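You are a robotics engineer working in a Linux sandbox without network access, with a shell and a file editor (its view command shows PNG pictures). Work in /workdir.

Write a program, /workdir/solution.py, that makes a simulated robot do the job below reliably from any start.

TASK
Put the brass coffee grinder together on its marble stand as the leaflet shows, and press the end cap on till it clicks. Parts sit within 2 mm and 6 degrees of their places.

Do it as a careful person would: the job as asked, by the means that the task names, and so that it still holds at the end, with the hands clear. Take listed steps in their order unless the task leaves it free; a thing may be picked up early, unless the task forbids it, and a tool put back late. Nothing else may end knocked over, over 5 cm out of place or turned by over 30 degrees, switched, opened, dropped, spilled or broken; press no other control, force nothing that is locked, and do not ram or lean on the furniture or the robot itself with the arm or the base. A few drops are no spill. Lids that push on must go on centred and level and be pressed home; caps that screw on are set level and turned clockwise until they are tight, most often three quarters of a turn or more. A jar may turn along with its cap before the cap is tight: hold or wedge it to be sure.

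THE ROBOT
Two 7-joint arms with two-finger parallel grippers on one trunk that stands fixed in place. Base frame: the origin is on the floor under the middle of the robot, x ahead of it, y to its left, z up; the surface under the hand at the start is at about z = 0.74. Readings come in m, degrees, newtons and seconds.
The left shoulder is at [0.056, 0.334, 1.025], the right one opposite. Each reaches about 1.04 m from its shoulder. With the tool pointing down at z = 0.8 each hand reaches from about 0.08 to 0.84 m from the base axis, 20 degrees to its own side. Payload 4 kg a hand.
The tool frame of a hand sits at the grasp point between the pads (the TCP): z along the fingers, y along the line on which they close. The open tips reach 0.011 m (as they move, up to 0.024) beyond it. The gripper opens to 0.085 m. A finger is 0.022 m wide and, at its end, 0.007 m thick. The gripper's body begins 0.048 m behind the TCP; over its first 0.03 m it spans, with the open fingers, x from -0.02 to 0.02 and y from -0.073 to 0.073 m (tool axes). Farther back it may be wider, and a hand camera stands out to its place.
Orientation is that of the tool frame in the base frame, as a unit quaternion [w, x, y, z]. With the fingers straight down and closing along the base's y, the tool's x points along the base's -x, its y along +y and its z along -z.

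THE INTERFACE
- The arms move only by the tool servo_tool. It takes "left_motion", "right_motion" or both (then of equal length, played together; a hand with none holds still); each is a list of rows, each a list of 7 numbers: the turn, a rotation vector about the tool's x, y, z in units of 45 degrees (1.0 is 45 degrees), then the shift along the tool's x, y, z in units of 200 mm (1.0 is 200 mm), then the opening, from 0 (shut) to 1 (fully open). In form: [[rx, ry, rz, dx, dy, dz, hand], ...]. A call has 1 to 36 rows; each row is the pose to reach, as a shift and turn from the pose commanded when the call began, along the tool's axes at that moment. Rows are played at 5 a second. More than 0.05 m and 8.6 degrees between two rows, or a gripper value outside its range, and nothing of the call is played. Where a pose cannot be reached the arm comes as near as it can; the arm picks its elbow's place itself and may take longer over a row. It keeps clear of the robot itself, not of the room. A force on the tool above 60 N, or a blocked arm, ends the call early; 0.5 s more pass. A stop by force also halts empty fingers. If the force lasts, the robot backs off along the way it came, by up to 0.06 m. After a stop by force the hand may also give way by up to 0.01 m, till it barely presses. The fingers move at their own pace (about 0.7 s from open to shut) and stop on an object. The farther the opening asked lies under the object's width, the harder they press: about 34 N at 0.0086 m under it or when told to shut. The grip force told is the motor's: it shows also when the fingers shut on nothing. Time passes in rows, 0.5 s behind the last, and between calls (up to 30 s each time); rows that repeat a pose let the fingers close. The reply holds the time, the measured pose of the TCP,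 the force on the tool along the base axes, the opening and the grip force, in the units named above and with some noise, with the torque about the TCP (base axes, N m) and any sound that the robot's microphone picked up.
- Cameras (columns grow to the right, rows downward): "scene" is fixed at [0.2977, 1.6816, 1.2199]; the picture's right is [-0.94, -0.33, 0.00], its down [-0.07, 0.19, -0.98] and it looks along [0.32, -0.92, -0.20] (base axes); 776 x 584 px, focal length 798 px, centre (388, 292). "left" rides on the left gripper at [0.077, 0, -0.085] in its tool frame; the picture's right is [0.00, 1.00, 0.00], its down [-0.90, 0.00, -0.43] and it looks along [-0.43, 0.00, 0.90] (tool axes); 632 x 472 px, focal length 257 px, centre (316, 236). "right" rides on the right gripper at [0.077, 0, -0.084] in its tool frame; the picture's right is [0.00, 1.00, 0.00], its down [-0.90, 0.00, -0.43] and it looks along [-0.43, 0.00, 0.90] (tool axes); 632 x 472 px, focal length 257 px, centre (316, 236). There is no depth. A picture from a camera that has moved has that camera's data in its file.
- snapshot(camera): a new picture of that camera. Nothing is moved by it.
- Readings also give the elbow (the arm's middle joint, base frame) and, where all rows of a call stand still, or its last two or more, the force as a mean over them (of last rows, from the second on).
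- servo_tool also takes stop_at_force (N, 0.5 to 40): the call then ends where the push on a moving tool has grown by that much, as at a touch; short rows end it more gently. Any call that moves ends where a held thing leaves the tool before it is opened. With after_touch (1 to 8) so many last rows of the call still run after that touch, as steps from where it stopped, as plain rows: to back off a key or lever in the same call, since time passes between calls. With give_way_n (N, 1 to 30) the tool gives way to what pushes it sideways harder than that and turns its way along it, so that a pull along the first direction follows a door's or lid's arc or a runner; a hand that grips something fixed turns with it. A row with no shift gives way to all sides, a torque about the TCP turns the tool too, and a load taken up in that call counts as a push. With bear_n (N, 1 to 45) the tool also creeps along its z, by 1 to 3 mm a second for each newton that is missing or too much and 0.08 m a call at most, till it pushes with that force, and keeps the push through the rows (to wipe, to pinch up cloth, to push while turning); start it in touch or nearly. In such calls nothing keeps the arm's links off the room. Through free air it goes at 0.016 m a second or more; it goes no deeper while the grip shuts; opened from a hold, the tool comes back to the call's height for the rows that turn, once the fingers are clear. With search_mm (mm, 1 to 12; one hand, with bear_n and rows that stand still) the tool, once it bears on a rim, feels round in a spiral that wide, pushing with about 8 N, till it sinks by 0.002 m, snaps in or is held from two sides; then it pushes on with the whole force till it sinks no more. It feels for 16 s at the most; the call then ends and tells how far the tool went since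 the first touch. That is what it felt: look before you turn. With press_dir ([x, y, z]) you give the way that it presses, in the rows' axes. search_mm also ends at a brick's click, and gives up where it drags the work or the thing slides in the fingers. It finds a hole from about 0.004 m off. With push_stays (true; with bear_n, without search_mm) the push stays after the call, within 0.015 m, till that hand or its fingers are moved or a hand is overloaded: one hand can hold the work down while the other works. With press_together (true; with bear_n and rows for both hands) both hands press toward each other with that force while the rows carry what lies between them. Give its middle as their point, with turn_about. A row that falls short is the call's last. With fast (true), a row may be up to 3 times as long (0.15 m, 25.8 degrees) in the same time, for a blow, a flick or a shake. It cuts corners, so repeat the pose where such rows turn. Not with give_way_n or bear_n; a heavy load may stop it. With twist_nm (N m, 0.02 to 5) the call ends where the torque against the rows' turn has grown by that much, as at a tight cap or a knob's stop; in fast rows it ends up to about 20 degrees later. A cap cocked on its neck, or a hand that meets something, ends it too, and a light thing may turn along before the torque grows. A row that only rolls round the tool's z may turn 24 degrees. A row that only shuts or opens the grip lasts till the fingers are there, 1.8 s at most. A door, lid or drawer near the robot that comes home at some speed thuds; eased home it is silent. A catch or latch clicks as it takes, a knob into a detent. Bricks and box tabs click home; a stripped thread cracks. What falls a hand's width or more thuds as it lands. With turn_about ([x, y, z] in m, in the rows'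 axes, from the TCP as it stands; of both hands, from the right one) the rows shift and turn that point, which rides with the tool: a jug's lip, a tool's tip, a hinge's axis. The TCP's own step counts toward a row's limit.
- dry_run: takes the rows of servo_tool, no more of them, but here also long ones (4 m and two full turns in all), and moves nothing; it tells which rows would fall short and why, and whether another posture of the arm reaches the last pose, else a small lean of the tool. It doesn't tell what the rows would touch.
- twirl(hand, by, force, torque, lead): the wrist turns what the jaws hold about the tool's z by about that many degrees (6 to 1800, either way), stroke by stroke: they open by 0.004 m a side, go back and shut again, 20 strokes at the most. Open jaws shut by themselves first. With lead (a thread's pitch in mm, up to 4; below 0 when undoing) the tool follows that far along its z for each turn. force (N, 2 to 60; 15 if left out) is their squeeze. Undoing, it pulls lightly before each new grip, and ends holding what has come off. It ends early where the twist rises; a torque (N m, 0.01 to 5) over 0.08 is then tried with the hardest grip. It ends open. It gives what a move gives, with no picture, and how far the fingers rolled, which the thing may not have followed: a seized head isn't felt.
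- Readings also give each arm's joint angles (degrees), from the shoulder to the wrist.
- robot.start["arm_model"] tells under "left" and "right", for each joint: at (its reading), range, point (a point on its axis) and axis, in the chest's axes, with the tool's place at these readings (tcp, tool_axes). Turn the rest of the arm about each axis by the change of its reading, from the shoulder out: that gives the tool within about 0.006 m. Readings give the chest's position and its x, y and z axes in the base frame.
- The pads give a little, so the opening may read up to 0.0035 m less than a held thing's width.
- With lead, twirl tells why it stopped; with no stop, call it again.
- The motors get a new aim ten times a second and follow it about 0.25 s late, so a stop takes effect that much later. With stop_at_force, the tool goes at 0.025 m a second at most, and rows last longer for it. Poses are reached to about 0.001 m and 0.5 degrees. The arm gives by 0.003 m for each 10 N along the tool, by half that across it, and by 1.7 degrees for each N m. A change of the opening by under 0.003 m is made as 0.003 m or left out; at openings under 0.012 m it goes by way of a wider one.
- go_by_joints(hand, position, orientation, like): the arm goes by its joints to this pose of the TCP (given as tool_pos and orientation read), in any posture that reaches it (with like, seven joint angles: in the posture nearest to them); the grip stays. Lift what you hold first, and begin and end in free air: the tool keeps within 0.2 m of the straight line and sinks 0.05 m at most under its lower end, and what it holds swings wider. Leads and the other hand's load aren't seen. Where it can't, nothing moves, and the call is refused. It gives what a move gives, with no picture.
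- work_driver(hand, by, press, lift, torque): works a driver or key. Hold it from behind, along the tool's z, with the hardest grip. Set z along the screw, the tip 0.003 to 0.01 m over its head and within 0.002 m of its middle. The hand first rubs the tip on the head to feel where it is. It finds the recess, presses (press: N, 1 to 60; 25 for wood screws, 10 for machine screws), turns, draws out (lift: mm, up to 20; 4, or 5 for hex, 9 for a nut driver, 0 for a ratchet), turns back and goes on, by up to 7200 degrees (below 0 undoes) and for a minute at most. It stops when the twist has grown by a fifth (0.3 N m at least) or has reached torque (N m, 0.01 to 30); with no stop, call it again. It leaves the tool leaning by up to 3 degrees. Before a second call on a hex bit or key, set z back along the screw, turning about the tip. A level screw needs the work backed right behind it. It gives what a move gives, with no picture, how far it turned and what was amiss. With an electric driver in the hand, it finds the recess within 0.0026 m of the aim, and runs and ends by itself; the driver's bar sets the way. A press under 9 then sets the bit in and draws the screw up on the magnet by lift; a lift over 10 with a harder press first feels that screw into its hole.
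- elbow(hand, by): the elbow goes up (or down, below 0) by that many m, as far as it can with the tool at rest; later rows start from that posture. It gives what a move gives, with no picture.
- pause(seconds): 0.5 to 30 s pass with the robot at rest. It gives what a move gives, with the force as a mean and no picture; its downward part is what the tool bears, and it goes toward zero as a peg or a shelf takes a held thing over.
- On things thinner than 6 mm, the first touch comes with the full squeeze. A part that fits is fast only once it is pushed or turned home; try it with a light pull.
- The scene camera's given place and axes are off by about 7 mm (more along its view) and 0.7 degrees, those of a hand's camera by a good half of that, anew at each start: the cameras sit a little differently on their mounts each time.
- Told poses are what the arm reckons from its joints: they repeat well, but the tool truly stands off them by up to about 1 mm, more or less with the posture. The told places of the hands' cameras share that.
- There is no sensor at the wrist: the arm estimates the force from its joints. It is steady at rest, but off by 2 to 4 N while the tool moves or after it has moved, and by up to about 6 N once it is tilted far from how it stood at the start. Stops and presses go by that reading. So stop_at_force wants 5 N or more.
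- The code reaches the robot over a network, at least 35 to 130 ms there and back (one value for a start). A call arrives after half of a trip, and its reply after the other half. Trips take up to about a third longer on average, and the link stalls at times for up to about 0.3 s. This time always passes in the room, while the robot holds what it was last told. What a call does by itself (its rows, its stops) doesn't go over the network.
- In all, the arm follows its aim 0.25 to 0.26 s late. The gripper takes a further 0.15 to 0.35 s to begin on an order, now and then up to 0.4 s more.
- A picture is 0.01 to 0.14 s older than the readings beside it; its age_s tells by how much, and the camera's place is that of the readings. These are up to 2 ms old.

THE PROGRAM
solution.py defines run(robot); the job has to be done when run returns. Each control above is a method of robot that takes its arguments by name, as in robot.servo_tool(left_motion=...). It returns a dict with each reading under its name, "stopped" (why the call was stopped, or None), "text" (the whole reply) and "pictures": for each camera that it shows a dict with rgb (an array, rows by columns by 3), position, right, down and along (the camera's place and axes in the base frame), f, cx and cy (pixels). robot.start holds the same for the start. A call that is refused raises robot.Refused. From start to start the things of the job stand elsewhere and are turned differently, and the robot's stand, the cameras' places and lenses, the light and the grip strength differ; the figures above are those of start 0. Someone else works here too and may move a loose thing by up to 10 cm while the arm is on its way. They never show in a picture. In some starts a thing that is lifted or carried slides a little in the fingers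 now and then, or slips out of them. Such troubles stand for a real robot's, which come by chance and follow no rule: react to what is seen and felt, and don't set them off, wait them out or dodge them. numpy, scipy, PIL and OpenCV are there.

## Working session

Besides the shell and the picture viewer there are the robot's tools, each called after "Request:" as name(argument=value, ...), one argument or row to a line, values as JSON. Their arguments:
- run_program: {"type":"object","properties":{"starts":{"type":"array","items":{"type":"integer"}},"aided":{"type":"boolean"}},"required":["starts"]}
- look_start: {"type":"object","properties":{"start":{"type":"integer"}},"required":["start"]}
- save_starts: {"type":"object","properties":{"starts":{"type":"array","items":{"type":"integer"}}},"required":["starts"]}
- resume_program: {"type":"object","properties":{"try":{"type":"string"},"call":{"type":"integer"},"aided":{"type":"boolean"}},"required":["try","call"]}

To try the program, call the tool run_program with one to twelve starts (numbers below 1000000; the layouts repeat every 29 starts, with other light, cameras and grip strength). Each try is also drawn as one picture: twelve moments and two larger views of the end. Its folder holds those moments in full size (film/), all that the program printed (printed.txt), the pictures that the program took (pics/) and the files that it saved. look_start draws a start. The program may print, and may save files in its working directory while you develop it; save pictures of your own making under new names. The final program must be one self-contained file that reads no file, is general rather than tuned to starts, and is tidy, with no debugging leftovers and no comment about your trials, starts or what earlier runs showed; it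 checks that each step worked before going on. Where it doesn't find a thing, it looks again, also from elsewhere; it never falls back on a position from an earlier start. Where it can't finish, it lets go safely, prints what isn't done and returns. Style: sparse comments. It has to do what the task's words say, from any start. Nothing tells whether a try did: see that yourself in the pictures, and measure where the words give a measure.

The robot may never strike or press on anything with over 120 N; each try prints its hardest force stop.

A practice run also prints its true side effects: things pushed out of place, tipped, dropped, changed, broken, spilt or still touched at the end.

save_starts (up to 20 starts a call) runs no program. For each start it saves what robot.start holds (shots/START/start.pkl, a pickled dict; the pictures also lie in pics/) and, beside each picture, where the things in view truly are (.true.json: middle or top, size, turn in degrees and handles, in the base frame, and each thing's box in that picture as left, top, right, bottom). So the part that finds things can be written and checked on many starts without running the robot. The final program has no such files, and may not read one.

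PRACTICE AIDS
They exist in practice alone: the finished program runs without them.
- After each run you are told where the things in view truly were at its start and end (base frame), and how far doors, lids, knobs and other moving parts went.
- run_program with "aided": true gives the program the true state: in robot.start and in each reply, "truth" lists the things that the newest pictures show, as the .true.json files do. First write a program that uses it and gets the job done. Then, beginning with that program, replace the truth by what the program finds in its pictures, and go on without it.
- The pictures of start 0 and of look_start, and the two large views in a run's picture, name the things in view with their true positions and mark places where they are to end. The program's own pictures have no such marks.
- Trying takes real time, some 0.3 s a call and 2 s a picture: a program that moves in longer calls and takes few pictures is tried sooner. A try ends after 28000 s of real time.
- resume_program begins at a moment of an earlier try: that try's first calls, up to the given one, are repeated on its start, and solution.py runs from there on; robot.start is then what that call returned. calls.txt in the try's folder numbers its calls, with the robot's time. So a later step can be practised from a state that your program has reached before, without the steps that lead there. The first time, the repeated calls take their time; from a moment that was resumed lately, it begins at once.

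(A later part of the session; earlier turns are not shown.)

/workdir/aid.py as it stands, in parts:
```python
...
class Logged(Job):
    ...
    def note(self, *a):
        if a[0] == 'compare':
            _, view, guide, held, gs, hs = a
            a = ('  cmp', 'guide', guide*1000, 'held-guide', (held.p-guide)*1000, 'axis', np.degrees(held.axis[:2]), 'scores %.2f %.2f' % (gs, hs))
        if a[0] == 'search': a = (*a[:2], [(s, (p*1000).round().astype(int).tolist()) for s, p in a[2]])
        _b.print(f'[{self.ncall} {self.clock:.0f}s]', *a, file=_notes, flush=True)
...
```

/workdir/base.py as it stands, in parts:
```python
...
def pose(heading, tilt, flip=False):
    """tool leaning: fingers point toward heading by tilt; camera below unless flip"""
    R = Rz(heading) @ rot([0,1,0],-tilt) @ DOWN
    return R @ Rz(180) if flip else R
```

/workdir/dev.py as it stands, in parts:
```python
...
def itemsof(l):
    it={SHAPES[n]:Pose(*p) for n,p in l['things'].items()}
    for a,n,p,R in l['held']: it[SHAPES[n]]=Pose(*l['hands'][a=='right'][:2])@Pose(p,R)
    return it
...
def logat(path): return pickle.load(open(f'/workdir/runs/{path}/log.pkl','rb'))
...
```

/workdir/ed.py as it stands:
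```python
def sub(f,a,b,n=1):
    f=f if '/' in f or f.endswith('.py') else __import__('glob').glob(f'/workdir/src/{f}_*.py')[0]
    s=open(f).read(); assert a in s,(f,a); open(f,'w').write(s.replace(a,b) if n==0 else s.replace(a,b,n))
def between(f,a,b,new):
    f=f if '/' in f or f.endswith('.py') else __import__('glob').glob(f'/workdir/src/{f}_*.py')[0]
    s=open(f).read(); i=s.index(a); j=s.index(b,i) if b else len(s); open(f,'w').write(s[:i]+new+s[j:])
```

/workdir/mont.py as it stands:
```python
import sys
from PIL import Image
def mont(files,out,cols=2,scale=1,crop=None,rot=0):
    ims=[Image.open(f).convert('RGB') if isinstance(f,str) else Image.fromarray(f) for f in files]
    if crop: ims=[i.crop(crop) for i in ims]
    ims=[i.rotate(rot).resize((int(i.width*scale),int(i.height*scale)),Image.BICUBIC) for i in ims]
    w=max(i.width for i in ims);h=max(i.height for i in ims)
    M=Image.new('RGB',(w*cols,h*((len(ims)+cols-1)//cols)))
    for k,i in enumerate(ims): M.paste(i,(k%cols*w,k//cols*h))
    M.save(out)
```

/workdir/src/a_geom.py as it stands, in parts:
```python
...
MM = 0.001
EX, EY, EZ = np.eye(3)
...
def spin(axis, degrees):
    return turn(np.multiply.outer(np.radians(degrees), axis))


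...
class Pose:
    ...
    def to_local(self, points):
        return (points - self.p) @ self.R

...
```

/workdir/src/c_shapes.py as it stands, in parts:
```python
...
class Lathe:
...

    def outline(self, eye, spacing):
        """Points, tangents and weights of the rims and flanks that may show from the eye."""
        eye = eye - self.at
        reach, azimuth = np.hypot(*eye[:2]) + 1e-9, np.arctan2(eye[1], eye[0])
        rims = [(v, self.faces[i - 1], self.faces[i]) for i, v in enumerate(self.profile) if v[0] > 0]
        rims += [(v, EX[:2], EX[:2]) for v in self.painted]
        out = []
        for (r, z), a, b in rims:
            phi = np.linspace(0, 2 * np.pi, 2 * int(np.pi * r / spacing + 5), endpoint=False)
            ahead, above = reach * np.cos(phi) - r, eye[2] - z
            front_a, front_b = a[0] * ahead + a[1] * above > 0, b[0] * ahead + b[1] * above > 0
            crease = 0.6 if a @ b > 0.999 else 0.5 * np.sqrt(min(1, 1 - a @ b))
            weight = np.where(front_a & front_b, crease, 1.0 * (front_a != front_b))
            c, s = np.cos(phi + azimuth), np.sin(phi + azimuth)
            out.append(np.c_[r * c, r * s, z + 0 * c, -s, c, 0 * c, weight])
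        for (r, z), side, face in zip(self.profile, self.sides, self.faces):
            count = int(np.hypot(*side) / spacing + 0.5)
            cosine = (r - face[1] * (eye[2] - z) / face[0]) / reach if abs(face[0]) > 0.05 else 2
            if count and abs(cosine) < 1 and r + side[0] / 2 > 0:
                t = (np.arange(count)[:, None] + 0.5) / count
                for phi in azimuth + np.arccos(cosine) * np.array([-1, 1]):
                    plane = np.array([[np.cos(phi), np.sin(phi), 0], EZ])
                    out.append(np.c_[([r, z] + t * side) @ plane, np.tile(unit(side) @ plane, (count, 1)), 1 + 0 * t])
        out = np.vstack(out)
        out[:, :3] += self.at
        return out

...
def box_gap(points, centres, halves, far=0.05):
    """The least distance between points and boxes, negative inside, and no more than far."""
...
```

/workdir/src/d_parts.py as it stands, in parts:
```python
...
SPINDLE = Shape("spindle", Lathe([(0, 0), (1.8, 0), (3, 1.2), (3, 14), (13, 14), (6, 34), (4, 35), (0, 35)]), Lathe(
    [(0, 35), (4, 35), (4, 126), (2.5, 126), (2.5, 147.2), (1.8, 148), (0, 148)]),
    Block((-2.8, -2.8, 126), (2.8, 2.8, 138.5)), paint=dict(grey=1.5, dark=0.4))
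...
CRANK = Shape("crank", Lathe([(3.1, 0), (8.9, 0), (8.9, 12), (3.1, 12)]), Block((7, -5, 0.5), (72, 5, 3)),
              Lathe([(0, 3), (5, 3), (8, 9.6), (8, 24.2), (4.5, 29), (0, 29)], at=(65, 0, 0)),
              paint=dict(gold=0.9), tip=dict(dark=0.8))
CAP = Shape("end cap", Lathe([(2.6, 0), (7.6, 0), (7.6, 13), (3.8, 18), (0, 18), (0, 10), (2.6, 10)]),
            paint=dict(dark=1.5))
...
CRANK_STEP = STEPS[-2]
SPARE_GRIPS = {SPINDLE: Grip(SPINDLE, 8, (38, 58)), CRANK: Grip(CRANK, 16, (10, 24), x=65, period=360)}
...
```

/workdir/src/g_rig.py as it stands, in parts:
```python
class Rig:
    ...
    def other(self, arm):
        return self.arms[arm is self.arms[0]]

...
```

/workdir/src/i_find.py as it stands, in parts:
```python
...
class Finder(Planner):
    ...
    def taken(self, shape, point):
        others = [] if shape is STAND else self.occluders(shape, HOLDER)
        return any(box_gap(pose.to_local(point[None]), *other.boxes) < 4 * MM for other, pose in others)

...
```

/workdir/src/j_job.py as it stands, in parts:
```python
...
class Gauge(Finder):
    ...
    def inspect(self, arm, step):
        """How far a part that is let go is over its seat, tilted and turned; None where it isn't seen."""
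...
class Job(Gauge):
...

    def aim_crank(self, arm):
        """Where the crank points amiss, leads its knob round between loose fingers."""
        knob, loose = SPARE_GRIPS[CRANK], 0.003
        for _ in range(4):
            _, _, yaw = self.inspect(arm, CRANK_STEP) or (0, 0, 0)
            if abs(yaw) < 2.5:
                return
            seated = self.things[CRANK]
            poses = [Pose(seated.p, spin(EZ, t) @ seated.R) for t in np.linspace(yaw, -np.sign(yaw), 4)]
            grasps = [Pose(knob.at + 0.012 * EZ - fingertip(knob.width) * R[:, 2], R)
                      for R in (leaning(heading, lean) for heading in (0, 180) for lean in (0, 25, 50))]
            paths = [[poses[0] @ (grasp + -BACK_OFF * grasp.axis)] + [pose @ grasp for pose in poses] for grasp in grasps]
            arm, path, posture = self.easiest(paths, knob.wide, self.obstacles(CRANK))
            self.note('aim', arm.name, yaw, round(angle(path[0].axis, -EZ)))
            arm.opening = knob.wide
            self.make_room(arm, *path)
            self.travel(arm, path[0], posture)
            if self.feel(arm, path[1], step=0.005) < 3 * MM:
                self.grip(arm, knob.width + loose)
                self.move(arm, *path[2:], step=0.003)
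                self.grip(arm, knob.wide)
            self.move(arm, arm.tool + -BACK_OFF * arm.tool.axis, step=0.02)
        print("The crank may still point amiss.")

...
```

```bash
cd /workdir && cat aid.py stress.txt t34.py summ.py ed.py dev.py t12.py
```

```text
import pickle as _pickle, time as _time, traceback as _tb, builtins as _b
np.set_printoptions(precision=1, suppress=True, linewidth=200)
_NAMES = dict(zip(['marble stand','grinder cup','black bearing','burr spindle','burr ring','grinder barrel','copper bearing','domed lid','red collar','grinder crank','end cap'], ORDER))
_notes = open('notes.txt', 'w')
class Logged(Job):
    def __init__(self, robot):
        self.truth = {}; self.clock = 0; self.log = []; self.tag = ''; self.ncall = 0
        outer = self
        class R:
            Refused = robot.Refused; start = robot.start
            def __getattr__(s, name):
                def f(**k):
                    try: r = getattr(robot, name)(**k)
                    except robot.Refused as e:
                        outer.note('  refused', name, str(e)[:300]); raise
                    outer.ncall += 1
                    outer.clock = r.get('clock', outer.clock); outer.seen(r)
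                    if name != 'dry_run' and (r.get('stopped') or any('reach' in key and 'every row' not in key for key in r) or r.get('heard')):
                        outer.note('  reply', name, r.get('stopped'), [(key, r[key]) for key in r if not key.startswith(('left_','right_','chest','pictures','truth','text','clock','stopped'))])
                    return r
                return f
        super().__init__(R()); self.seen(robot.start)
    def seen(self, r):
        t = r.get('truth') or []
        self.fresh = {x['name']: x for x in (t if isinstance(t, list) else t['things'])}
        self.truth.update(self.fresh)
    def note(self, *a):
        if a[0] == 'compare':
            _, view, guide, held, gs, hs = a
            a = ('  cmp', 'guide', guide*1000, 'held-guide', (held.p-guide)*1000, 'axis', np.degrees(held.axis[:2]), 'scores %.2f %.2f' % (gs, hs))
        if a[0] == 'search': a = (*a[:2], [(s, (p*1000).round().astype(int).tolist()) for s, p in a[2]])
        _b.print(f'[{self.ncall} {self.clock:.0f}s]', *a, file=_notes, flush=True)
    def look(self, arm):
        v = super().look(arm)
        self.log.append(dict(n=self.ncall, tag=[f.name for f in _tb.extract_stack()[-4:-1]], arm=arm.name, png=cv2.imencode('.png', v.rgb)[1], f=v.f,
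            cam=(v.camera.p, v.camera.R), hands=[(t.p, t.R, w) for t, w in v.hands], truth=dict(self.fresh),
            things={s.name: (p.p, p.R) for s, p in self.things.items()}, placed=[s.name for s in self.placed],
            held=[(a.name, a.held.part.name, a.in_hand.p, a.in_hand.R) for a in self.arms if a.held]))
        return v
    def park(self, arm):
        self.note('park', arm.name); super().park(arm)
    def inspect(self, arm, step):
        r = super().inspect(arm, step)
        key = [k for k, s in _NAMES.items() if s is step.part][0]; t = self.truth.get(key); s = self.truth.get('marble stand')
        if t and s: self.note('TRUE', key, (np.array(t['centre'])-s['centre'])[:2]*1000, 'z %.0f' % ((t['foot_top_z'][0]-s['foot_top_z'][0]-step.seat)*1000), 'tilt', t['tilt'], 'yaw', t['yaw'])
        return r
    def call(self, *a, **k):
        if self.errors > MAX_ERRORS: raise KeyboardInterrupt
        return super().call(*a, **k)
    errors = 0
    def fit_part(self, step):
        self.note('=====', step.part.name)
        super().fit_part(step)
    skew = 0; soft = False; drops = {}
    def insert(self, arm, step):
        key = next((k for k in self.drops if step.part.name.startswith(k)), None)
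        way = key and arm.held is step and self.seating(arm, step, arm.in_hand)
        if way:
            r, b, h = self.drops.pop(key); self.note('DROP', key, r, b, h)
            pose = Pose(self.things[STAND].p + r * MM * toward(b) + (self.clear_height(step) + step.seat + 0.012) * EZ, way[1].R)
            self.travel(arm, pose @ arm.in_hand.inverse())
            for _ in range(30):
                if pose.p[2] > self.things[STAND].p[2] + h * MM and self.gap((pose + -0.01 * EZ) @ arm.in_hand.inverse(), step.wide, self.obstacles(), (step.part, arm.in_hand)) > 0.003: pose = pose + -0.01 * EZ
            self.move(arm, pose @ arm.in_hand.inverse()); self.grip(arm, step.wide); self.grip(arm, 0); self.check_hold(arm)
        super().insert(arm, step)
    def choose_grasp(self, step, pose, destination):
        key = [k for k, s in _NAMES.items() if s is step.part][0]; t = self.truth.get(key)
        if t and destination == self.seating: self.note('POSE', step.part.name, 'tilt %.0f true %s' % (pose.tilt, t['tilt']), (pose.to_world(step.part.middle) - t['centre']) * 1000)
        return super().choose_grasp(step, pose, destination)
    def close_on(self, arm, step, *a):
        super().close_on(arm, step, *a)
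        if step.part is SPINDLE and self.skew: arm.in_hand = arm.in_hand @ Pose(R=spin(EZ, self.skew)); self.skew = 0
    def push(self, arm, depth):
        if self.soft and arm.held and arm.held.part is CAP: return
        super().push(arm, depth)
    def survey(self):
        super().survey()
        if not STRESS: return
        s = self.things[STAND].p; c = self.things[CUP].p
        key = min(STRESS, key=lambda k: np.hypot(k[0] - c[0], k[1] - c[1])); todo = STRESS[key]
        self.note('stress', todo); self.drops = {}
        for name, value in todo.items():
            if name in ('skew', 'soft'): setattr(self, name, value)
            else: self.drops[name] = value
STRESS = @STRESS@
MAX_ERRORS = 12
_init = Trouble.__init__
def _count(s, *a):
    Logged.errors += 'refused' not in a[0]; _init(s, *a); _job[0].note('TROUBLE', *a)
Trouble.__init__ = _count
_job = []
def run(robot):
    job = Logged(robot); _job.append(job)
    try:
        job.work()
        for arm in job.arms: job.withdraw(arm)
    except BaseException: job.note(_tb.format_exc()); print(_tb.format_exc().splitlines()[-1])
    _pickle.dump(job.log, open('log.pkl', 'wb'))
    print('placed', len(job.placed), 'clicked', job.clicked, 'cpu %.0f' % _time.process_time())
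{(0.563, 0.083): {'skew': 40, 'red': (40, 90, 60), 'end': (40, -30, 50)}, (0.531, 0.165): {'spindle': (70, -90, 100), 'lid': (50, 180, 60)},
 (0.541, 0.161): {'black': (45, -90, 70), 'end': (72, 60, 40), 'crank': (50, 120, 100)}, (0.665, 0.26): {'burr': (48, 90, 70), 'copper': (50, 0, 90), 'red': (73, 180, 40), 'skew': -18},
 (0.532, 0.252): {'barrel': (55, -90, 80), 'end': (45, 200, 120), 'skew': 12}, (0.553, 0.2): {'cup': (50, 90, 60), 'spindle': (45, 150, 100), 'lid': (30, -90, 220)}}
from dev import *
L=logat('021_start133')
def job(l):
    J=Job.__new__(Job); J.things=itemsof(l); J.things.pop(SPINDLE,None); J.placed=[]; J.last_seen={}; J.dropped={SPINDLE}
    J.note=lambda *a: print('   ',[(s,(p*1000).round().astype(int).tolist()) for s,p in a[2]]); return J
for paint in (dict(dark=2.2,grey=0.5),dict(grey=1.2,dark=0.6),dict(grey=1.2,dark=1.2),dict(grey=1.5)):
    SPINDLE.patches=[(paint,SPINDLE.patches[0][1])]; print(paint)
    for a,b in ((120,128),(120,142),(128,142),(142,156)):
        ls=[l for l in L if a<l['n']<b]; J=job(ls[-1]); J.search([viewof(l) for l in ls],SPINDLE,np.array([.62,-.13,0]),0.16 if b<130 else 9)
import re,sys,glob
for p in sorted(glob.glob(f'runs/{sys.argv[1]}/notes.txt')):
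    out=[]; al=0; push=None
    for l in open(p):
        l=re.sub(r'^\[\d+ \d+s\] ','',l.rstrip()); w=l.split()
        if not w: continue
        if w[0]=='align': al+=1; continue
        if w[0]=='push': push=(push or 0)+1; last=l; continue
        if w[0]=='eased': out.append(f"P{push}/{last.split()[-1].strip(']') if push else 0}N"); push=None; continue
        if w[0]=='=====': out.append('|'+w[1][:4]); al=0
        elif w[0]=='plan': out.append(('' if 'True' in w else '*')+('L' if 'left' in w else 'R')+w[w.index('True' if 'True' in w else 'False')+1])
        elif w[0]=='lowered': out.append(f'a{al}>{float(w[1]):.0f}'); al=0
        elif w[0]=='entered' and (w[1]!='0'): out.append(f'e{w[1]}')
        elif w[0]=='pushed': out.append(f'>{float(w[1]):.0f}')
        elif w[0]=='TROUBLE': out.append('!'+('slip' if 'slipped' in l else 'grasp' if 'close on' in l else 'unseen' if 'to be seen' in l else 'ref' if 'refused' in l else l[8:]))
        elif w[0]=='TRUE':
            m=re.search(r'\[(.*)\] z (\S+) tilt (\S+) yaw (\S+)',l); x,y=map(float,m[1].split()); z,t,yaw=float(m[2]),float(m[3]),float(m[4])
            if 'crank' in l: out.append(f'yaw{yaw:.0f}')
            elif 'spindle' in l and abs((yaw+45)%90-45)>3: out.append(f'yaw{yaw:.0f}')
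            if 'crank' not in l and (max(abs(x),abs(y))>2.1 or abs(z)>1.1 or t>2): out.append(f'TRUE({x:.0f},{y:.0f},{z:.0f},t{t:.0f})')
        elif w[0] in ('shove','aim','DROP','handover'): out.append(w[0])
        elif w[0]=='drag': out.append('drag')
    print(p.split('/')[1][4:],' '.join(out))
def sub(f,a,b,n=1):
    f=f if '/' in f or f.endswith('.py') else __import__('glob').glob(f'/workdir/src/{f}_*.py')[0]
    s=open(f).read(); assert a in s,(f,a); open(f,'w').write(s.replace(a,b) if n==0 else s.replace(a,b,n))
def between(f,a,b,new):
    f=f if '/' in f or f.endswith('.py') else __import__('glob').glob(f'/workdir/src/{f}_*.py')[0]
    s=open(f).read(); i=s.index(a); j=s.index(b,i) if b else len(s); open(f,'w').write(s[:i]+new+s[j:])
import pickle,glob,json,time,sys
for f in sorted(glob.glob('/workdir/src/[a-z]_*.py')): exec(compile(open(f).read(),f,'exec'))
from mont import mont
np.set_printoptions(precision=2,suppress=True,linewidth=170)
def start(s): return pickle.load(open(f'/workdir/shots/{s}/start.pkl','rb'))
def quatR(q): return Rotation.from_quat([q[1],q[2],q[3],q[0]]).as_matrix()
def campose(c): 
    return Pose(c['position'],Rotation.from_matrix(np.array([c['right'],c['down'],c['along']]).T).as_matrix())
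NAMES=dict(zip(['marble stand','grinder cup','black bearing','burr spindle','burr ring','grinder barrel','copper bearing','domed lid','red collar','grinder crank','end cap'],ORDER))
def overlay(view,items,scale=4,pad=12,others=(),gamma=0.7,size=None,box=None):
    P=[visible_outline(view,s,p,[o for o in others if o[0] is not s],2.0) for s,p in items]
    uv=np.vstack([view.project(p[0]) for p in P]); w=np.hstack([p[2] for p in P])
    if len(uv)==0: return np.zeros((10,10,3),np.uint8)
    lo=np.maximum(0,uv.min(0)-pad).astype(int); hi=np.minimum(view.rgb.shape[1::-1],uv.max(0)+pad).astype(int)
    if box is not None: lo,hi=np.array(box[:2]),np.array(box[2:])
    if size: scale=size/max(hi-lo)
    im=cv2.resize((255*(view.rgb[lo[1]:hi[1],lo[0]:hi[0]]/255)**gamma).astype(np.uint8),None,fx=scale,fy=scale,interpolation=cv2.INTER_CUBIC)
    for u,ww in zip(uv,w): cv2.circle(im,tuple(np.round(((u-lo+0.5)*scale-0.5)*16).astype(int)),12,(0,255,0) if ww>0.6 else (255,0,255),-1,cv2.LINE_8,4)
    return im
def label(im,t):
    im=np.ascontiguousarray(im); cv2.putText(im,t,(2,12),0,0.42,(0,0,0),3); cv2.putText(im,t,(2,12),0,0.42,(255,255,255),1); return im
SHAPES={s.name:s for s in ORDER+[BOARD,HOLDER]}
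def logof(run): 
    f=glob.glob(f'/workdir/runs/{run:03d}_*/log.pkl')[0]; return pickle.load(open(f,'rb'))
def viewof(l):
    rgb=cv2.imdecode(l['png'],1)
    return View(dict(rgb=rgb,f=l['f'],cx=316,cy=236),Pose(*l['cam']),[(Pose(p,R),w) for p,R,w in l['hands']])
def itemsof(l):
    it={SHAPES[n]:Pose(*p) for n,p in l['things'].items()}
    for a,n,p,R in l['held']: it[SHAPES[n]]=Pose(*l['hands'][a=='right'][:2])@Pose(p,R)
    return it
def listing(log):
    for l in log: print(l['n'],l['arm'],l['tag'],[(h[1],(h[2]*1000).round(1),np.degrees(h[3][:,2]).round(1)) for h in l['held']])
def logat(path): return pickle.load(open(f'/workdir/runs/{path}/log.pkl','rb'))
def crop(v,point,r,size=450,gamma=0.7):
    u,w=v.project(np.array(point)); k=size/(2*r*257/v.camera.to_local(np.array(point))[2])
    im=cv2.warpAffine(v.rgb,np.array([[k,0,size/2-k*u],[0,k,size/2-k*w]]),(size,size),flags=cv2.INTER_CUBIC)
    return (255*(im/255)**gamma).astype(np.uint8)
from dev import *
class Dummy:
    def __init__(s): s.start=start(0)
def survey_views(path):
    log=logat(path); T={}
    for l in log: T.update(l['truth'])
    views=[viewof(l) for l in log[:7]]
    for a,vs in (('left',views[:3]),('right',views[3:])):
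        m=calibrate(vs)
        for v in vs: v.camera=v.hands[a=='right'][0]@m
    return views,T
def one(path,show=False):
    views,T=survey_views(path); J=Job(Dummy()); t=time.time(); notes={}; stat={}
    J.note=lambda *a: notes.__setitem__(a[1],a[2])
    b=J.things[BOARD]=J.find_board(views); J.things[HOLDER]=b@HOLDER_ON_BOARD; sp=np.array(T['burr spindle']['centre'])
    out=[f"{path} board {((b.p-sp-[0.015,0.16,0])[:2]*1000).round(1)} {bearing(b.R[:,0]):.1f} {time.time()-t:.1f}s"]
    ims=[]
    for sh in SEARCH_ORDER:
        t=time.time(); J.search(views,sh); p=J.things.get(sh); s=max([x for x,q in notes[sh.name]]+[0]); tr=T[[k for k in NAMES if NAMES[k] is sh][0]]
        if p is None: out.append(f'   !! {sh.name} none'); continue
        J.things[sh]=p; e=(p.to_world(sh.middle)-tr['centre'])*1000
        bad=np.linalg.norm(e)>5 or abs(p.tilt-tr['tilt'])>6
        ye=wrap(bearing(p.R[:,0])-tr['yaw']) if sh is CRANK else 0
        wrong=max([x for x,q in notes[sh.name] if np.linalg.norm(q-tr['centre'])>0.02]+[0]); stat[sh.name]=(s,wrong,time.time()-t) if not bad else None
        if sh in (BARREL,CUP) and p.tilt>60 and p.axis@J.board_edge(p.p)[1]<0: bad=True
        if bad or show or abs(ye)>5 or s<0.6 or wrong>s-0.15: out.append(f"   {'!!' if bad else '  '} {sh.name:15s} {[x for x,q in notes[sh.name]]} err {e.round(1)} tilt {p.tilt:.0f}/{tr['tilt']} yaw {ye:.0f} {time.time()-t:.1f}s")
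    C=J.find_clutter(views); C=C[np.abs(C[:,2]-0.762)<1e-6]; P=[t for k,t in T.items() if k not in NAMES and 'grinder' not in k and 'size' in t]
    cov=[]; ins=np.zeros(len(C),bool)
    for t in P:
        d=np.abs((C-t['centre'])@spin(EZ,t.get('yaw',0)))[:,:2]-np.array(t['size'][:2])/2; m=(d<0.012).all(1); ins|=m; cov.append((t['name'][:14],t['size'][2],int(m.sum()),int(t['size'][0]*t['size'][1]/32e-6),t['centre'][:2]))
    out.append(f'   clutter {cov} stray {C[~ins][::max(1,(~ins).sum()//3),:2].round(2).tolist()} {(~ins).sum()}')
    return '\n'.join(out) if len(out)>1 or np.abs((b.p-sp-[0.015,0.16,0])[:2]).max()>0.0025 else '',stat
if __name__=='__main__':
    paths=[p.split('/')[1] for a in sys.argv[1:] for p in sorted(glob.glob(f'runs/{a}')) if 'start80' not in p or len(sys.argv[1])>10]
    if len(paths)==1: print(one(paths[0],True)[0])
    else:
        import multiprocessing as mp
        with mp.Pool(2) as P:
            S=[]
            for r,st in P.imap(one,paths):
                S.append(st)
                if r: print(r,flush=True)
        for sh in SEARCH_ORDER:
            a=np.array([s[sh.name] for s in S if s.get(sh.name)]); print(f'{sh.name:15s} n {len(a)} true min {a[:,0].min():.2f} med {np.median(a[:,0]):.2f} wrong max {a[:,1].max():.2f} t {a[:,2].mean():.1f}')
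```

```bash
cd /workdir && export OMP_NUM_THREADS=1 && grep -h -B4 "slipped" runs/0{17,18,19,20,21}_*/notes.txt | grep -v reply | cut -c1-130 | head -150; ls runs | cut -c1-3 | sort | uniq -c
```

```text
[73 115s] ===== black bearing
[73 115s] plan black bearing right True 0 [ -8.  65. -25.  39.  23.  80.  52.]
[78 124s] confirm black bearing 0.81 [ 0.6 -0.7 -0. ] 0
[83 131s] TROUBLE the black bearing slipped out of the fingers
--
[224 265s] plan barrel right True 60 [-32.  68. -25.  56.  -7.  98. -23.]
[228 272s] confirm barrel 1.19 [-1.3  1.6 -0. ] 17
[233 278s] hold 0.6 [ 1.2  0.1 -1.9] [-0.1  2.2  0.2]
[237 285s] TROUBLE the barrel slipped out of the fingers
--
[185 215s] plan burr ring left True 45 [-34.  64. -25.  64. -29.  52. -79.]
[188 220s] confirm burr ring 0.86 [ 0.5 -0.9 -0. ] 0
[193 227s] hold 0.52 [ 0.5 -0.  -0.2] [ 0.   0.9 -0. ]
[195 231s] TROUBLE the burr ring slipped out of the fingers
--
[201 243s] plan burr ring left True 45 [ -8.  53. -25.  95. -44.  37. -61.]
[204 250s] confirm burr ring 0.86 [-0.5 -1.6 -0. ] 0
[212 257s] hold 0.58 [-0.7 -0.1  0.5] [ 0.2 -0.3 -0.2]
[216 266s] TROUBLE the burr ring slipped out of the fingers
--
[24 76s] hold 0.57 [-0.5 -0.1  1.1] [-0. -0. -0.]
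[24 76s]   refused go_by_joints it found no way there; nothing moved
[24 76s] TROUBLE go_by_joints was refused: it found no way there; nothing moved
[27 85s] TROUBLE the black bearing slipped out of the fingers
--
[508 505s] POSE burr ring tilt 0 true 0 [-0.7 -0.9 -0. ]
[508 505s] plan burr ring left True 45 [-13.  72. -25.  43. -22.  71. -78.]
[511 509s] confirm burr ring 0.87 [ 0.6  0.2 -0. ] 0
[516 517s] TROUBLE the burr ring slipped out of the fingers
--
[331 400s] POSE lid tilt 0 true 0 [0.2 0.5 0.5]
[331 400s] plan lid right True 15 [-11.  50. -25.  75.   5.  56. -98.]
[334 405s] confirm lid 1.08 [-0.6  0.2 -0. ] 0
[339 413s] TROUBLE the lid slipped out of the fingers
--
[241 284s] hold 0.5 [-0.3  0.   0.1] [-0.1  0.5  0.1]
[243 290s]   refused go_by_joints it found no way there; nothing moved
[243 290s] TROUBLE go_by_joints was refused: it found no way there; nothing moved
[248 299s] TROUBLE the copper bearing slipped out of the fingers
--
[324 370s] plan lid right True 0 [ -31.   46.  -25.   81.   21.   57. -134.]
[327 374s] confirm lid 1.09 [ 0.4 -0.5 -0. ] 0
[332 381s] hold 0.51 [-0.4 -0.   0.7] [-0.  -0.4 -0. ]
[336 389s] TROUBLE the lid slipped out of the fingers
--
[363 443s] plan lid right False 120 [-42.  78. -25.  46. -25.  92. 126.]
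[366 456s] confirm lid 1.01 [-0.1 -0.4  0. ] 180
[371 462s] hold 0.54 [ 0.  -0.   1.1] [0. 1. 0.]
[373 467s] TROUBLE the lid slipped out of the fingers
--
[354 377s] POSE red collar tilt 0 true 0 [0.3 0.2 0. ]
[354 377s] plan red collar left True 0 [-12.  40. -25.  93.  21.  51. -65.]
[357 382s] confirm red collar 1.19 [-0.5 -0.4  0. ] 0
[362 390s] TROUBLE the red collar slipped out of the fingers
--
[444 473s] confirm end cap 0.68 [-0.7 -0.3 -0. ] 0
[444 473s] search end cap [(0.67, [671, -127, 761]), (0.17, [696, -94, 760]), (0.15, [542, -194, 760]), (0.13, [540, -154, 760]), 
[452 480s] hold 0.49 [-0.6 -0.1  1.1] [ 0.  -2.1  0. ]
[458 492s] TROUBLE the end cap slipped out of the fingers
--
[467 514s] search end cap [(0.82, [539, -94, 761]), (0.14, [661, -75, 761]), (0.05, [559, -38, 760])]
[472 520s] hold 0.53 [-0.4 -0.2  1.2] [ 0.1  1.4 -0. ]
[474 525s] hold 0.55 [-0.6 -0.   0.8] [ 0.  -0.2 -0.1]
[476 529s] TROUBLE the end cap slipped out of the fingers
--
[36 93s] TROUBLE there is no place to put the crank down
[36 93s] TROUBLE there is no place to put the crank down
[36 93s] ===== topple end cap
[38 102s] TROUBLE the crank slipped out of the fingers
--
[62 149s] hold 0.53 [-0.8  0.1  0.7] [0. 1. 0.]
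[62 149s] side [0.589, 0.47]
[62 149s] handover left 135 [-11.  38. -25.  81. -54.  77.  19.] [-21.  40. -25.  67. -49.  93. -64.]
[64 154s] TROUBLE the copper bearing slipped out of the fingers
--
[247 310s] confirm copper bearing 1.01 [ 0.3 -0.2 -0. ] 0
[252 318s] hold 0.48 [-0.3  0.   0.6] [ 0.1  0.6 -0. ]
[252 318s] side [0.538, 0.436]
[256 325s] TROUBLE the copper bearing slipped out of the fingers
--
[359 403s] plan crank left True 0 [ -7.  67. -25.  34.  23.  82.  47.]
[362 412s] confirm crank 1.02 [ 0.   0.9 -0. ] 0
[367 419s] hold 0.63 [-0.7 -0.   1.5] [ 0.3 -0.4  0.1]
[370 429s] TROUBLE the crank slipped out of the fingers
--
[16 41s] plan cup left True 30 [-26.  42. -25.  99. -18.  48. -70.]
[19 60s] confirm cup 1.37 [-0.4 -0.2 -0. ] 0
[24 66s] hold 0.58 [-0.1  0.   0.5] [-0.1 -0.1  0.1]
[27 78s] TROUBLE the cup slipped out of the fingers
--
[71 129s] search black bearing [(0.79, [751, -120, 760]), (0.33, [904, -164, 763]), (0.09, [818, -164, 760]), (0.09, [818, -223, 7
[76 136s] hold 0.43 [ 0.2 -0.2  0.1] [ 0.2  3.1 -0.2]
[76 136s] side [0.496, 0.435]
[81 144s] TROUBLE the black bearing slipped out of the fingers
--
[212 244s] plan barrel right True 60 [-26.  74. -25.  52. -27.  89. -55.]
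[217 254s] confirm barrel 1.12 [ 0.3 -0.5 -0. ] 0
[222 262s] hold 0.56 [-0.5 -0.3  1.8] [ 0.3 -0.4 -0.4]
[227 277s] TROUBLE the barrel slipped out of the fingers
--
[110 177s] plan spindle right True 60 [-20.  71. -25.  47. -36.  78. -68.]
[114 184s] confirm spindle 0.92 [0.7 2.  0. ] 0
[119 190s] hold 0.62 [-0.3 -0.1 -0.2] [-0.1 -0.1 -0.1]
[122 196s] TROUBLE the spindle slipped out of the fingers
--
[84 131s] POSE black bearing tilt 0 true 0 [-0.3 -1.1 -0. ]
[84 131s] plan black bearing right True 30 [-29.  71. -25.  33.  -2.  94. -58.]
[89 138s] confirm black bearing 0.94 [ 0.4  1.5 -0. ] 0
[94 146s] TROUBLE the black bearing slipped out of the fingers
--
[194 237s] POSE burr ring tilt 0 true 0 [-0.6 -1.5 -0. ]
[194 237s] plan burr ring left True 45 [ -1.  70. -25.  50. -23.  69. -75.]
[197 241s] confirm burr ring 0.83 [ 0.4  1.9 -0. ] 0
[202 249s] TROUBLE the burr ring slipped out of the fingers
      1 002
      1 004
      1 005
      1 006
      1 007
      1 008
      1 009
      1 010
      1 011
      1 012
     12 013
     12 014
      6 016
      8 017
      8 018
      2 019
      8 020
     12 021
      6 022grep: runs/019_*/notes.txt: No such file or directory
```

```bash
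cd /workdir && grep -E "aim|inspect|TRUE" runs/022_start1/notes.txt | tail -32 | cut -c1-170; grep -E "search|DROP|TROUBLE" runs/022_start15/notes.txt | tail -12 | cut -c1-420;  grep -E "search|DROP|TROUBLE" runs/022_start10/notes.txt | tail -12 | cut -c1-420
```

```text
[349 356s]   inspect 2 0.5 [ 0.5 -0.8 -1. ] 2.0 30.4
[349 356s] TRUE domed lid [1. 0.] z 0 tilt 0 yaw -17.0
[432 457s]   inspect 2 0.49 [-0.8 -0.1 -0.2] 0.5 -0.1
[432 457s] TRUE red collar [0. 0.] z 0 tilt 0 yaw -73.0
[503 532s]   inspect 2 0.61 [ 0.4  0.6 -0.5] 5.8 -99.1
[503 532s] TRUE grinder crank [ -5. -32.] z -7 tilt 6 yaw -99.0
[505 532s]   inspect 2 0.63 [ 0.3  0.5 -0.4] 5.9 -99.1
[505 532s] TRUE grinder crank [ -5. -32.] z -7 tilt 6 yaw -99.0
[505 532s] aim left -9.080195263347719 25
[517 547s]   inspect 2 0.63 [ 0.3  0.2 -0.8] 4.7 -99.0
[517 547s] TRUE grinder crank [ -4. -32.] z -7 tilt 5 yaw -99.0
[517 547s] aim left -8.983091614661646 25
[528 560s]   inspect 2 0.63 [ 0.5  0.1 -0.9] 4.8 -98.8
[528 560s] TRUE grinder crank [ -4. -32.] z -7 tilt 5 yaw -99.0
[528 560s] aim left -8.820999222334535 25
[539 573s]   inspect 2 0.63 [ 0.2  0.1 -0.8] 5.0 -98.5
[539 573s] TRUE grinder crank [ -4. -33.] z -7 tilt 6 yaw -99.0
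[539 573s] aim left -8.478121317136925 25
[656 728s]   inspect 2 0.53 [-0.  -0.1 -0.7] 0.4 60.2
[656 728s] TRUE end cap [1. 0.] z -0 tilt 0 yaw 127.0
[658 728s]   inspect 2 0.47 [-0.2  0.8  0. ] 5.3 -98.3
[658 728s] TRUE grinder crank [ -4. -32.] z -7 tilt 5 yaw -98.0
[658 728s] aim left -8.292967504208832 50
[668 750s]   inspect 1 0.65 [ 0.  -0.8 -0.5] 4.9 -97.8
[668 750s] TRUE grinder crank [ -3. -32.] z -7 tilt 5 yaw -98.0
[668 750s] aim left -7.813892576443976 50
[675 762s]   inspect 1 0.65 [-0.  -0.8 -0.6] 4.8 -97.3
[675 762s] TRUE grinder crank [ -3. -33.] z -7 tilt 5 yaw -98.0
[675 762s] aim left -7.306986930530883 50
[682 774s]   inspect 1 0.67 [ 0.1 -0.8 -0.4] 4.9 -97.0
[682 774s] TRUE grinder crank [ -3. -33.] z -7 tilt 5 yaw -97.0
[682 774s] aim left -6.963249880004895 50
[663 832s] search end cap [(0.22, [572, -130, 760]), (0.28, [573, -109, 789]), (0.24, [527, 15, 749]), (0.24, [492, -95, 789]), (0.15, [575, 81, 761]), (0.13, [581, 105, 761]), (0.11, [671, 130, 761]), (0.07, [662, 81, 760]), (0.07, [642, -52, 760])]
[679 852s] search end cap [(0.52, [761, 510, 748]), (0.4, [703, 510, 749]), (0.25, [739, -585, 749]), (0.34, [382, 459, 749]), (0.25, [399, 434, 749]), (0.27, [672, -161, 760]), (0.14, [888, 69, 749]), (0.33, [856, -507, 749]), (0.18, [353, 393, 749]), (0.19, [891, -449, 749])]
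[695 875s] search end cap [(0.37, [739, -571, 748]), (0.41, [742, -546, 748]), (0.14, [888, 69, 749]), (0.31, [857, -507, 749]), (0.27, [673, -158, 761]), (0.34, [762, 511, 748]), (0.31, [669, 540, 749]), (0.17, [889, -448, 749]), (0.33, [605, 535, 748])]
[701 888s] TROUBLE the right arm cannot reach there
[708 897s] search end cap [(0.27, [739, -572, 748]), (0.35, [742, -544, 748]), (0.36, [856, -507, 749]), (0.37, [673, -160, 760]), (0.14, [888, 69, 749]), (0.23, [801, -492, 748]), (0.37, [837, -398, 748]), (0.23, [902, -450, 749]), (0.25, [714, -482, 749])]
[708 897s] TROUBLE the end cap is nowhere to be seen
[713 907s] search end cap [(0.22, [573, -128, 760]), (0.2, [528, 19, 760]), (0.31, [572, -110, 789]), (0.24, [492, -98, 791]), (0.16, [575, 81, 761]), (0.13, [581, 106, 761]), (0.12, [669, 127, 761]), (0.05, [661, 81, 760])]
[729 927s] search end cap [(0.52, [763, 511, 748]), (0.41, [704, 511, 749]), (0.29, [739, -570, 748]), (0.15, [896, 68, 748]), (0.25, [392, 429, 749]), (0.36, [381, 457, 748]), (0.28, [672, -160, 760]), (0.31, [856, -507, 749]), (0.24, [882, -512, 749]), (0.2, [817, 489, 748])]
[745 950s] search end cap [(0.36, [738, -571, 748]), (0.4, [742, -545, 748]), (0.15, [888, 69, 749]), (0.29, [669, 541, 749]), (0.38, [763, 511, 748]), (0.31, [854, -509, 748]), (0.28, [673, -160, 760]), (0.24, [884, -509, 749]), (0.32, [543, 535, 748])]
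[751 962s] TROUBLE the right arm cannot reach there
[758 971s] search end cap [(0.27, [739, -571, 747]), (0.35, [742, -544, 748]), (0.34, [856, -507, 749]), (0.15, [896, 68, 748]), (0.3, [675, -160, 760]), (0.21, [798, -494, 749]), (0.23, [892, -448, 749]), (0.37, [836, -399, 748]), (0.26, [713, -482, 749])]
[758 971s] TROUBLE the end cap is nowhere to be seen
[933 926s] DROP lid 30 -90 220
[939 938s] TROUBLE the lid slipped out of the fingers
[945 948s] search lid [(0.56, [526, -24, 764]), (0.17, [538, 24, 792])]
[962 973s] search lid [(0.45, [908, -433, 763]), (0.52, [524, -23, 763]), (0.12, [538, 101, 797])]
[976 994s] search lid [(0.45, [910, -434, 751]), (0.7, [525, -24, 763]), (0.15, [543, 99, 793]), (0.17, [620, 544, 762]), (0.17, [570, 537, 762]), (0.18, [509, 529, 762]), (0.06, [686, 547, 763])]
[979 1016s] search lid [(0.76, [524, -19, 762])]
[1012 1046s] TROUBLE the lid slipped out of the fingers
[1017 1051s] TROUBLE go_by_joints was refused: it found no way there; nothing moved
[1020 1060s] search lid [(0.18, [537, 17, 792])]
[1037 1086s] search lid [(0.8, [371, -411, 750]), (0.44, [898, -434, 762])]
[1049 1119s] TROUBLE go_by_joints was refused: it found no way there; nothing moved
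[1155 1229s] TROUBLE go_by_joints was refused: it found no way there; nothing moved
```

```bash
cd /workdir && export OMP_NUM_THREADS=1 && cp -r src /tmp/src_before_023 && cat > e2.py <<'E'
from ed import *
# 1. crank play
between('j','    def aim_crank(self, arm):','            grasps = [Pose(knob.at', '''    def aim_crank(self, arm):
        """Where the crank points amiss, leads its knob round between loose fingers, on past its play, and back."""
        knob, loose, play, way = SPARE_GRIPS[CRANK], 0.003, 10.0, 0
        for _ in range(4):
            _, _, yaw = self.inspect(arm, CRANK_STEP) or (0, 0, 0)
            if abs(yaw) < 2.5:
                return
            seated, play, way = self.things[CRANK], np.clip(play - way * yaw, 0, 20), -np.sign(yaw)
            poses = [Pose(seated.p, spin(EZ, t) @ seated.R) for t in (*np.linspace(yaw, way * play, 5), 0)]
''')
sub('j',"self.note('aim', arm.name, yaw,","self.note('aim', arm.name, yaw, play,")
# 2. round things take round room
sub('c','''    def outline(self, eye, spacing):
        """Points, tangents and weights''','''    def outside(self, point):
        """How far a point is outside the solid's bounding cylinder."""
        d = point - self.centre
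        return max(np.hypot(*d[:2]) - self.half[0], abs(d[2]) - self.half[2])

    def outline(self, eye, spacing):
        """Points, tangents and weights''')
sub('c','''    def outline(self, eye, spacing):
        out = []
        for k, sa, sb''','''    def outside(self, point):
        return (np.abs(point - self.centre) - self.half).max()

    def outline(self, eye, spacing):
        out = []
        for k, sa, sb''')
sub('i',"return any(box_gap(pose.to_local(point[None]), *other.boxes) < 4 * MM for other, pose in others)",
 "return any(solid.outside(pose.to_local(point)) < 3 * MM for other, pose in others for solid in other.solids)")
E
python e2.py && cat > t39.py <<'E'
from dev import *
def job(l,shape):
    J=Job.__new__(Job); J.things=itemsof(l); J.things.pop(shape,None); J.placed=[]; J.last_seen={}; J.dropped={shape}
    J.note=lambda *a: print('   ',[(s,(p*1000).round().astype(int).tolist()) for s,p in a[2]]); return J
for path,shape in (('022_start15',CAP),('022_start10',SPINDLE)):
    L=logat(path)
    print([(l['n'],l['tag'][-1][:4]) for l in L if 'overview' in l['tag']])
E
python t39.py; grep -E "search (spindle|end)|DROP|TROUBLE" runs/022_start10/notes.txt | cut -c1-420 | head -12;  grep -E "search (spindle|end)|DROP|TROUBLE" runs/022_start15/notes.txt | cut -c1-200 | head -14
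```

```text
[(2, 'over'), (4, 'over'), (6, 'over'), (9, 'over'), (11, 'over'), (13, 'over'), (15, 'over'), (85, 'over'), (87, 'over'), (93, 'over'), (96, 'over'), (446, 'over'), (449, 'over'), (509, 'over'), (511, 'over'), (513, 'over'), (515, 'over'), (517, 'over'), (520, 'over'), (522, 'over'), (524, 'over'), (528, 'over'), (530, 'over'), (532, 'over'), (534, 'over'), (536, 'over'), (538, 'over'), (540, 'over'), (544, 'over'), (546, 'over'), (548, 'over'), (550, 'over'), (553, 'over'), (555, 'over'), (557, 'over'), (559, 'over'), (562, 'over'), (564, 'over'), (566, 'over'), (568, 'over'), (570, 'over'), (572, 'over'), (574, 'over'), (578, 'over'), (580, 'over'), (582, 'over'), (584, 'over'), (587, 'over'), (589, 'over'), (591, 'over'), (595, 'over'), (597, 'over'), (599, 'over'), (601, 'over'), (604, 'over'), (606, 'over'), (608, 'over'), (610, 'over'), (613, 'over'), (615, 'over'), (617, 'over'), (619, 'over'), (621, 'over'), (623, 'over'), (625, 'over'), (629, 'over'), (631, 'over'), (633, 'over'), (635, 'over'), (637, 'over'), (639, 'over'), (641, 'over'), (645, 'over'), (647, 'over'), (649, 'over'), (651, 'over'), (654, 'over'), (656, 'over'), (658, 'over'), (660, 'over'), (663, 'over'), (665, 'over'), (667, 'over'), (669, 'over'), (671, 'over'), (673, 'over'), (675, 'over'), (679, 'over'), (681, 'over'), (683, 'over'), (685, 'over'), (687, 'over'), (689, 'over'), (691, 'over'), (695, 'over'), (697, 'over'), (699, 'over'), (701, 'over'), (704, 'over'), (706, 'over'), (708, 'over'), (710, 'over'), (713, 'over'), (715, 'over'), (717, 'over'), (719, 'over'), (721, 'over'), (723, 'over'), (725, 'over'), (729, 'over'), (731, 'over'), (733, 'over'), (735, 'over'), (737, 'over'), (739, 'over'), (741, 'over'), (745, 'over'), (747, 'over'), (749, 'over'), (751, 'over'), (754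, 'over'), (756, 'over'), (758, 'over')]
[(2, 'over'), (4, 'over'), (6, 'over'), (9, 'over'), (11, 'over'), (13, 'over'), (15, 'over'), (626, 'over'), (628, 'over'), (630, 'over'), (632, 'over'), (634, 'over'), (636, 'over'), (638, 'over'), (640, 'over'), (643, 'over'), (645, 'over'), (647, 'over'), (649, 'over'), (651, 'over'), (653, 'over'), (655, 'over'), (657, 'over'), (659, 'over'), (661, 'over'), (663, 'over'), (665, 'over'), (667, 'over'), (669, 'over'), (671, 'over'), (673, 'over'), (675, 'over'), (677, 'over'), (679, 'over'), (681, 'over'), (683, 'over'), (685, 'over'), (687, 'over'), (689, 'over'), (691, 'over'), (693, 'over'), (695, 'over'), (697, 'over'), (699, 'over'), (701, 'over'), (703, 'over'), (705, 'over'), (707, 'over'), (709, 'over'), (711, 'over'), (713, 'over'), (715, 'over'), (717, 'over'), (719, 'over'), (721, 'over'), (723, 'over'), (725, 'over'), (727, 'over'), (729, 'over'), (731, 'over'), (943, 'over'), (945, 'over'), (948, 'over'), (950, 'over'), (952, 'over'), (955, 'over'), (957, 'over'), (959, 'over'), (962, 'over'), (964, 'over'), (966, 'over'), (968, 'over'), (970, 'over'), (972, 'over'), (974, 'over'), (976, 'over'), (1016, 'over'), (1020, 'over'), (1023, 'over'), (1025, 'over'), (1027, 'over'), (1030, 'over'), (1032, 'over'), (1034, 'over'), (1037, 'over')]
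[16 42s] search spindle [(1.3, [670, -85, 826])]
[16 42s] search end cap [(0.97, [740, -198, 761])]
[24 68s] DROP cup 50 90 60
[280 244s] TROUBLE the cup does not go down on its seat
[518 403s] TROUBLE the cup does not go down on its seat
[618 510s] DROP spindle 45 150 100
[623 520s] TROUBLE the spindle slipped out of the fingers
[628 528s] search spindle [(0.28, [561, 1, 791]), (0.19, [595, 27, 791]), (0.26, [570, 8, 791]), (0.15, [515, 225, 750]), (0.24, [512, 208, 748]), (0.15, [460, 33, 750]), (0.14, [458, 3, 749]), (0.29, [563, -17, 761])]
[643 551s] search spindle [(0.31, [805, -495, 749]), (0.32, [805, -495, 749]), (0.16, [917, 420, 749]), (0.42, [880, -134, 751]), (0.24, [565, 7, 791]), (0.29, [370, 454, 746]), (0.51, [869, 128, 749]), (0.25, [516, 482, 749]), (0.21, [526, -9, 790]), (0.37, [884, -144, 747])]
[657 575s] search spindle [(0.32, [791, -457, 749]), (0.31, [797, -495, 750]), (0.16, [900, 455, 748]), (0.43, [881, -135, 751]), (0.23, [565, 6, 791]), (0.45, [869, 121, 749]), (0.2, [527, -10, 790]), (0.37, [884, -144, 747]), (0.19, [313, 386, 748]), (0.5, [870, 146, 747])]
[663 588s] TROUBLE the right arm cannot reach there
[669 596s] search spindle [(0.29, [819, -467, 751]), (0.45, [881, -135, 751]), (0.28, [805, -490, 749]), (0.17, [917, 426, 748]), (0.22, [565, 6, 791]), (0.4, [869, 113, 750]), (0.19, [313, 386, 748]), (0.49, [878, -50, 750]), (0.17, [604, 68, 790])]
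[16 42s] search spindle [(1.25, [670, -135, 826])]
[16 42s] search end cap [(0.95, [724, -210, 761])]
[75 123s] DROP black 45 -90 70
[82 132s] TROUBLE the black bearing slipped out of the fingers
[228 282s] TROUBLE go_by_joints was refused: it found no way there; nothing moved
[438 493s] DROP crank 50 120 100
[439 494s] TROUBLE go_by_joints was refused: it found no way there; nothing moved
[444 507s] TROUBLE the crank slipped out of the fingers
[499 578s] DROP end 72 60 40
[504 589s] TROUBLE the end cap slipped out of the fingers
[511 601s] search end cap [(0.27, [572, -137, 760]), (0.27, [570, -113, 791]), (0.19, [527, 15, 749]), (0.23, [491, -95, 789]), (0.13, [576, 71, 761]), (0.12, [670, 138, 761]), (0.11, [580, 113, 761])
[528 626s] search end cap [(0.52, [762, 510, 748]), (0.41, [703, 510, 749]), (0.28, [739, -582, 749]), (0.25, [392, 429, 749]), (0.33, [381, 458, 749]), (0.34, [856, -507, 749]), (0.27, [672, -160, 76
[544 648s] search end cap [(0.4, [738, -572, 748]), (0.4, [742, -546, 748]), (0.17, [896, 50, 748]), (0.33, [857, -507, 749]), (0.3, [663, 538, 749]), (0.38, [762, 510, 748]), (0.28, [673, -160, 760])
[550 660s] TROUBLE the right arm cannot reach there
```

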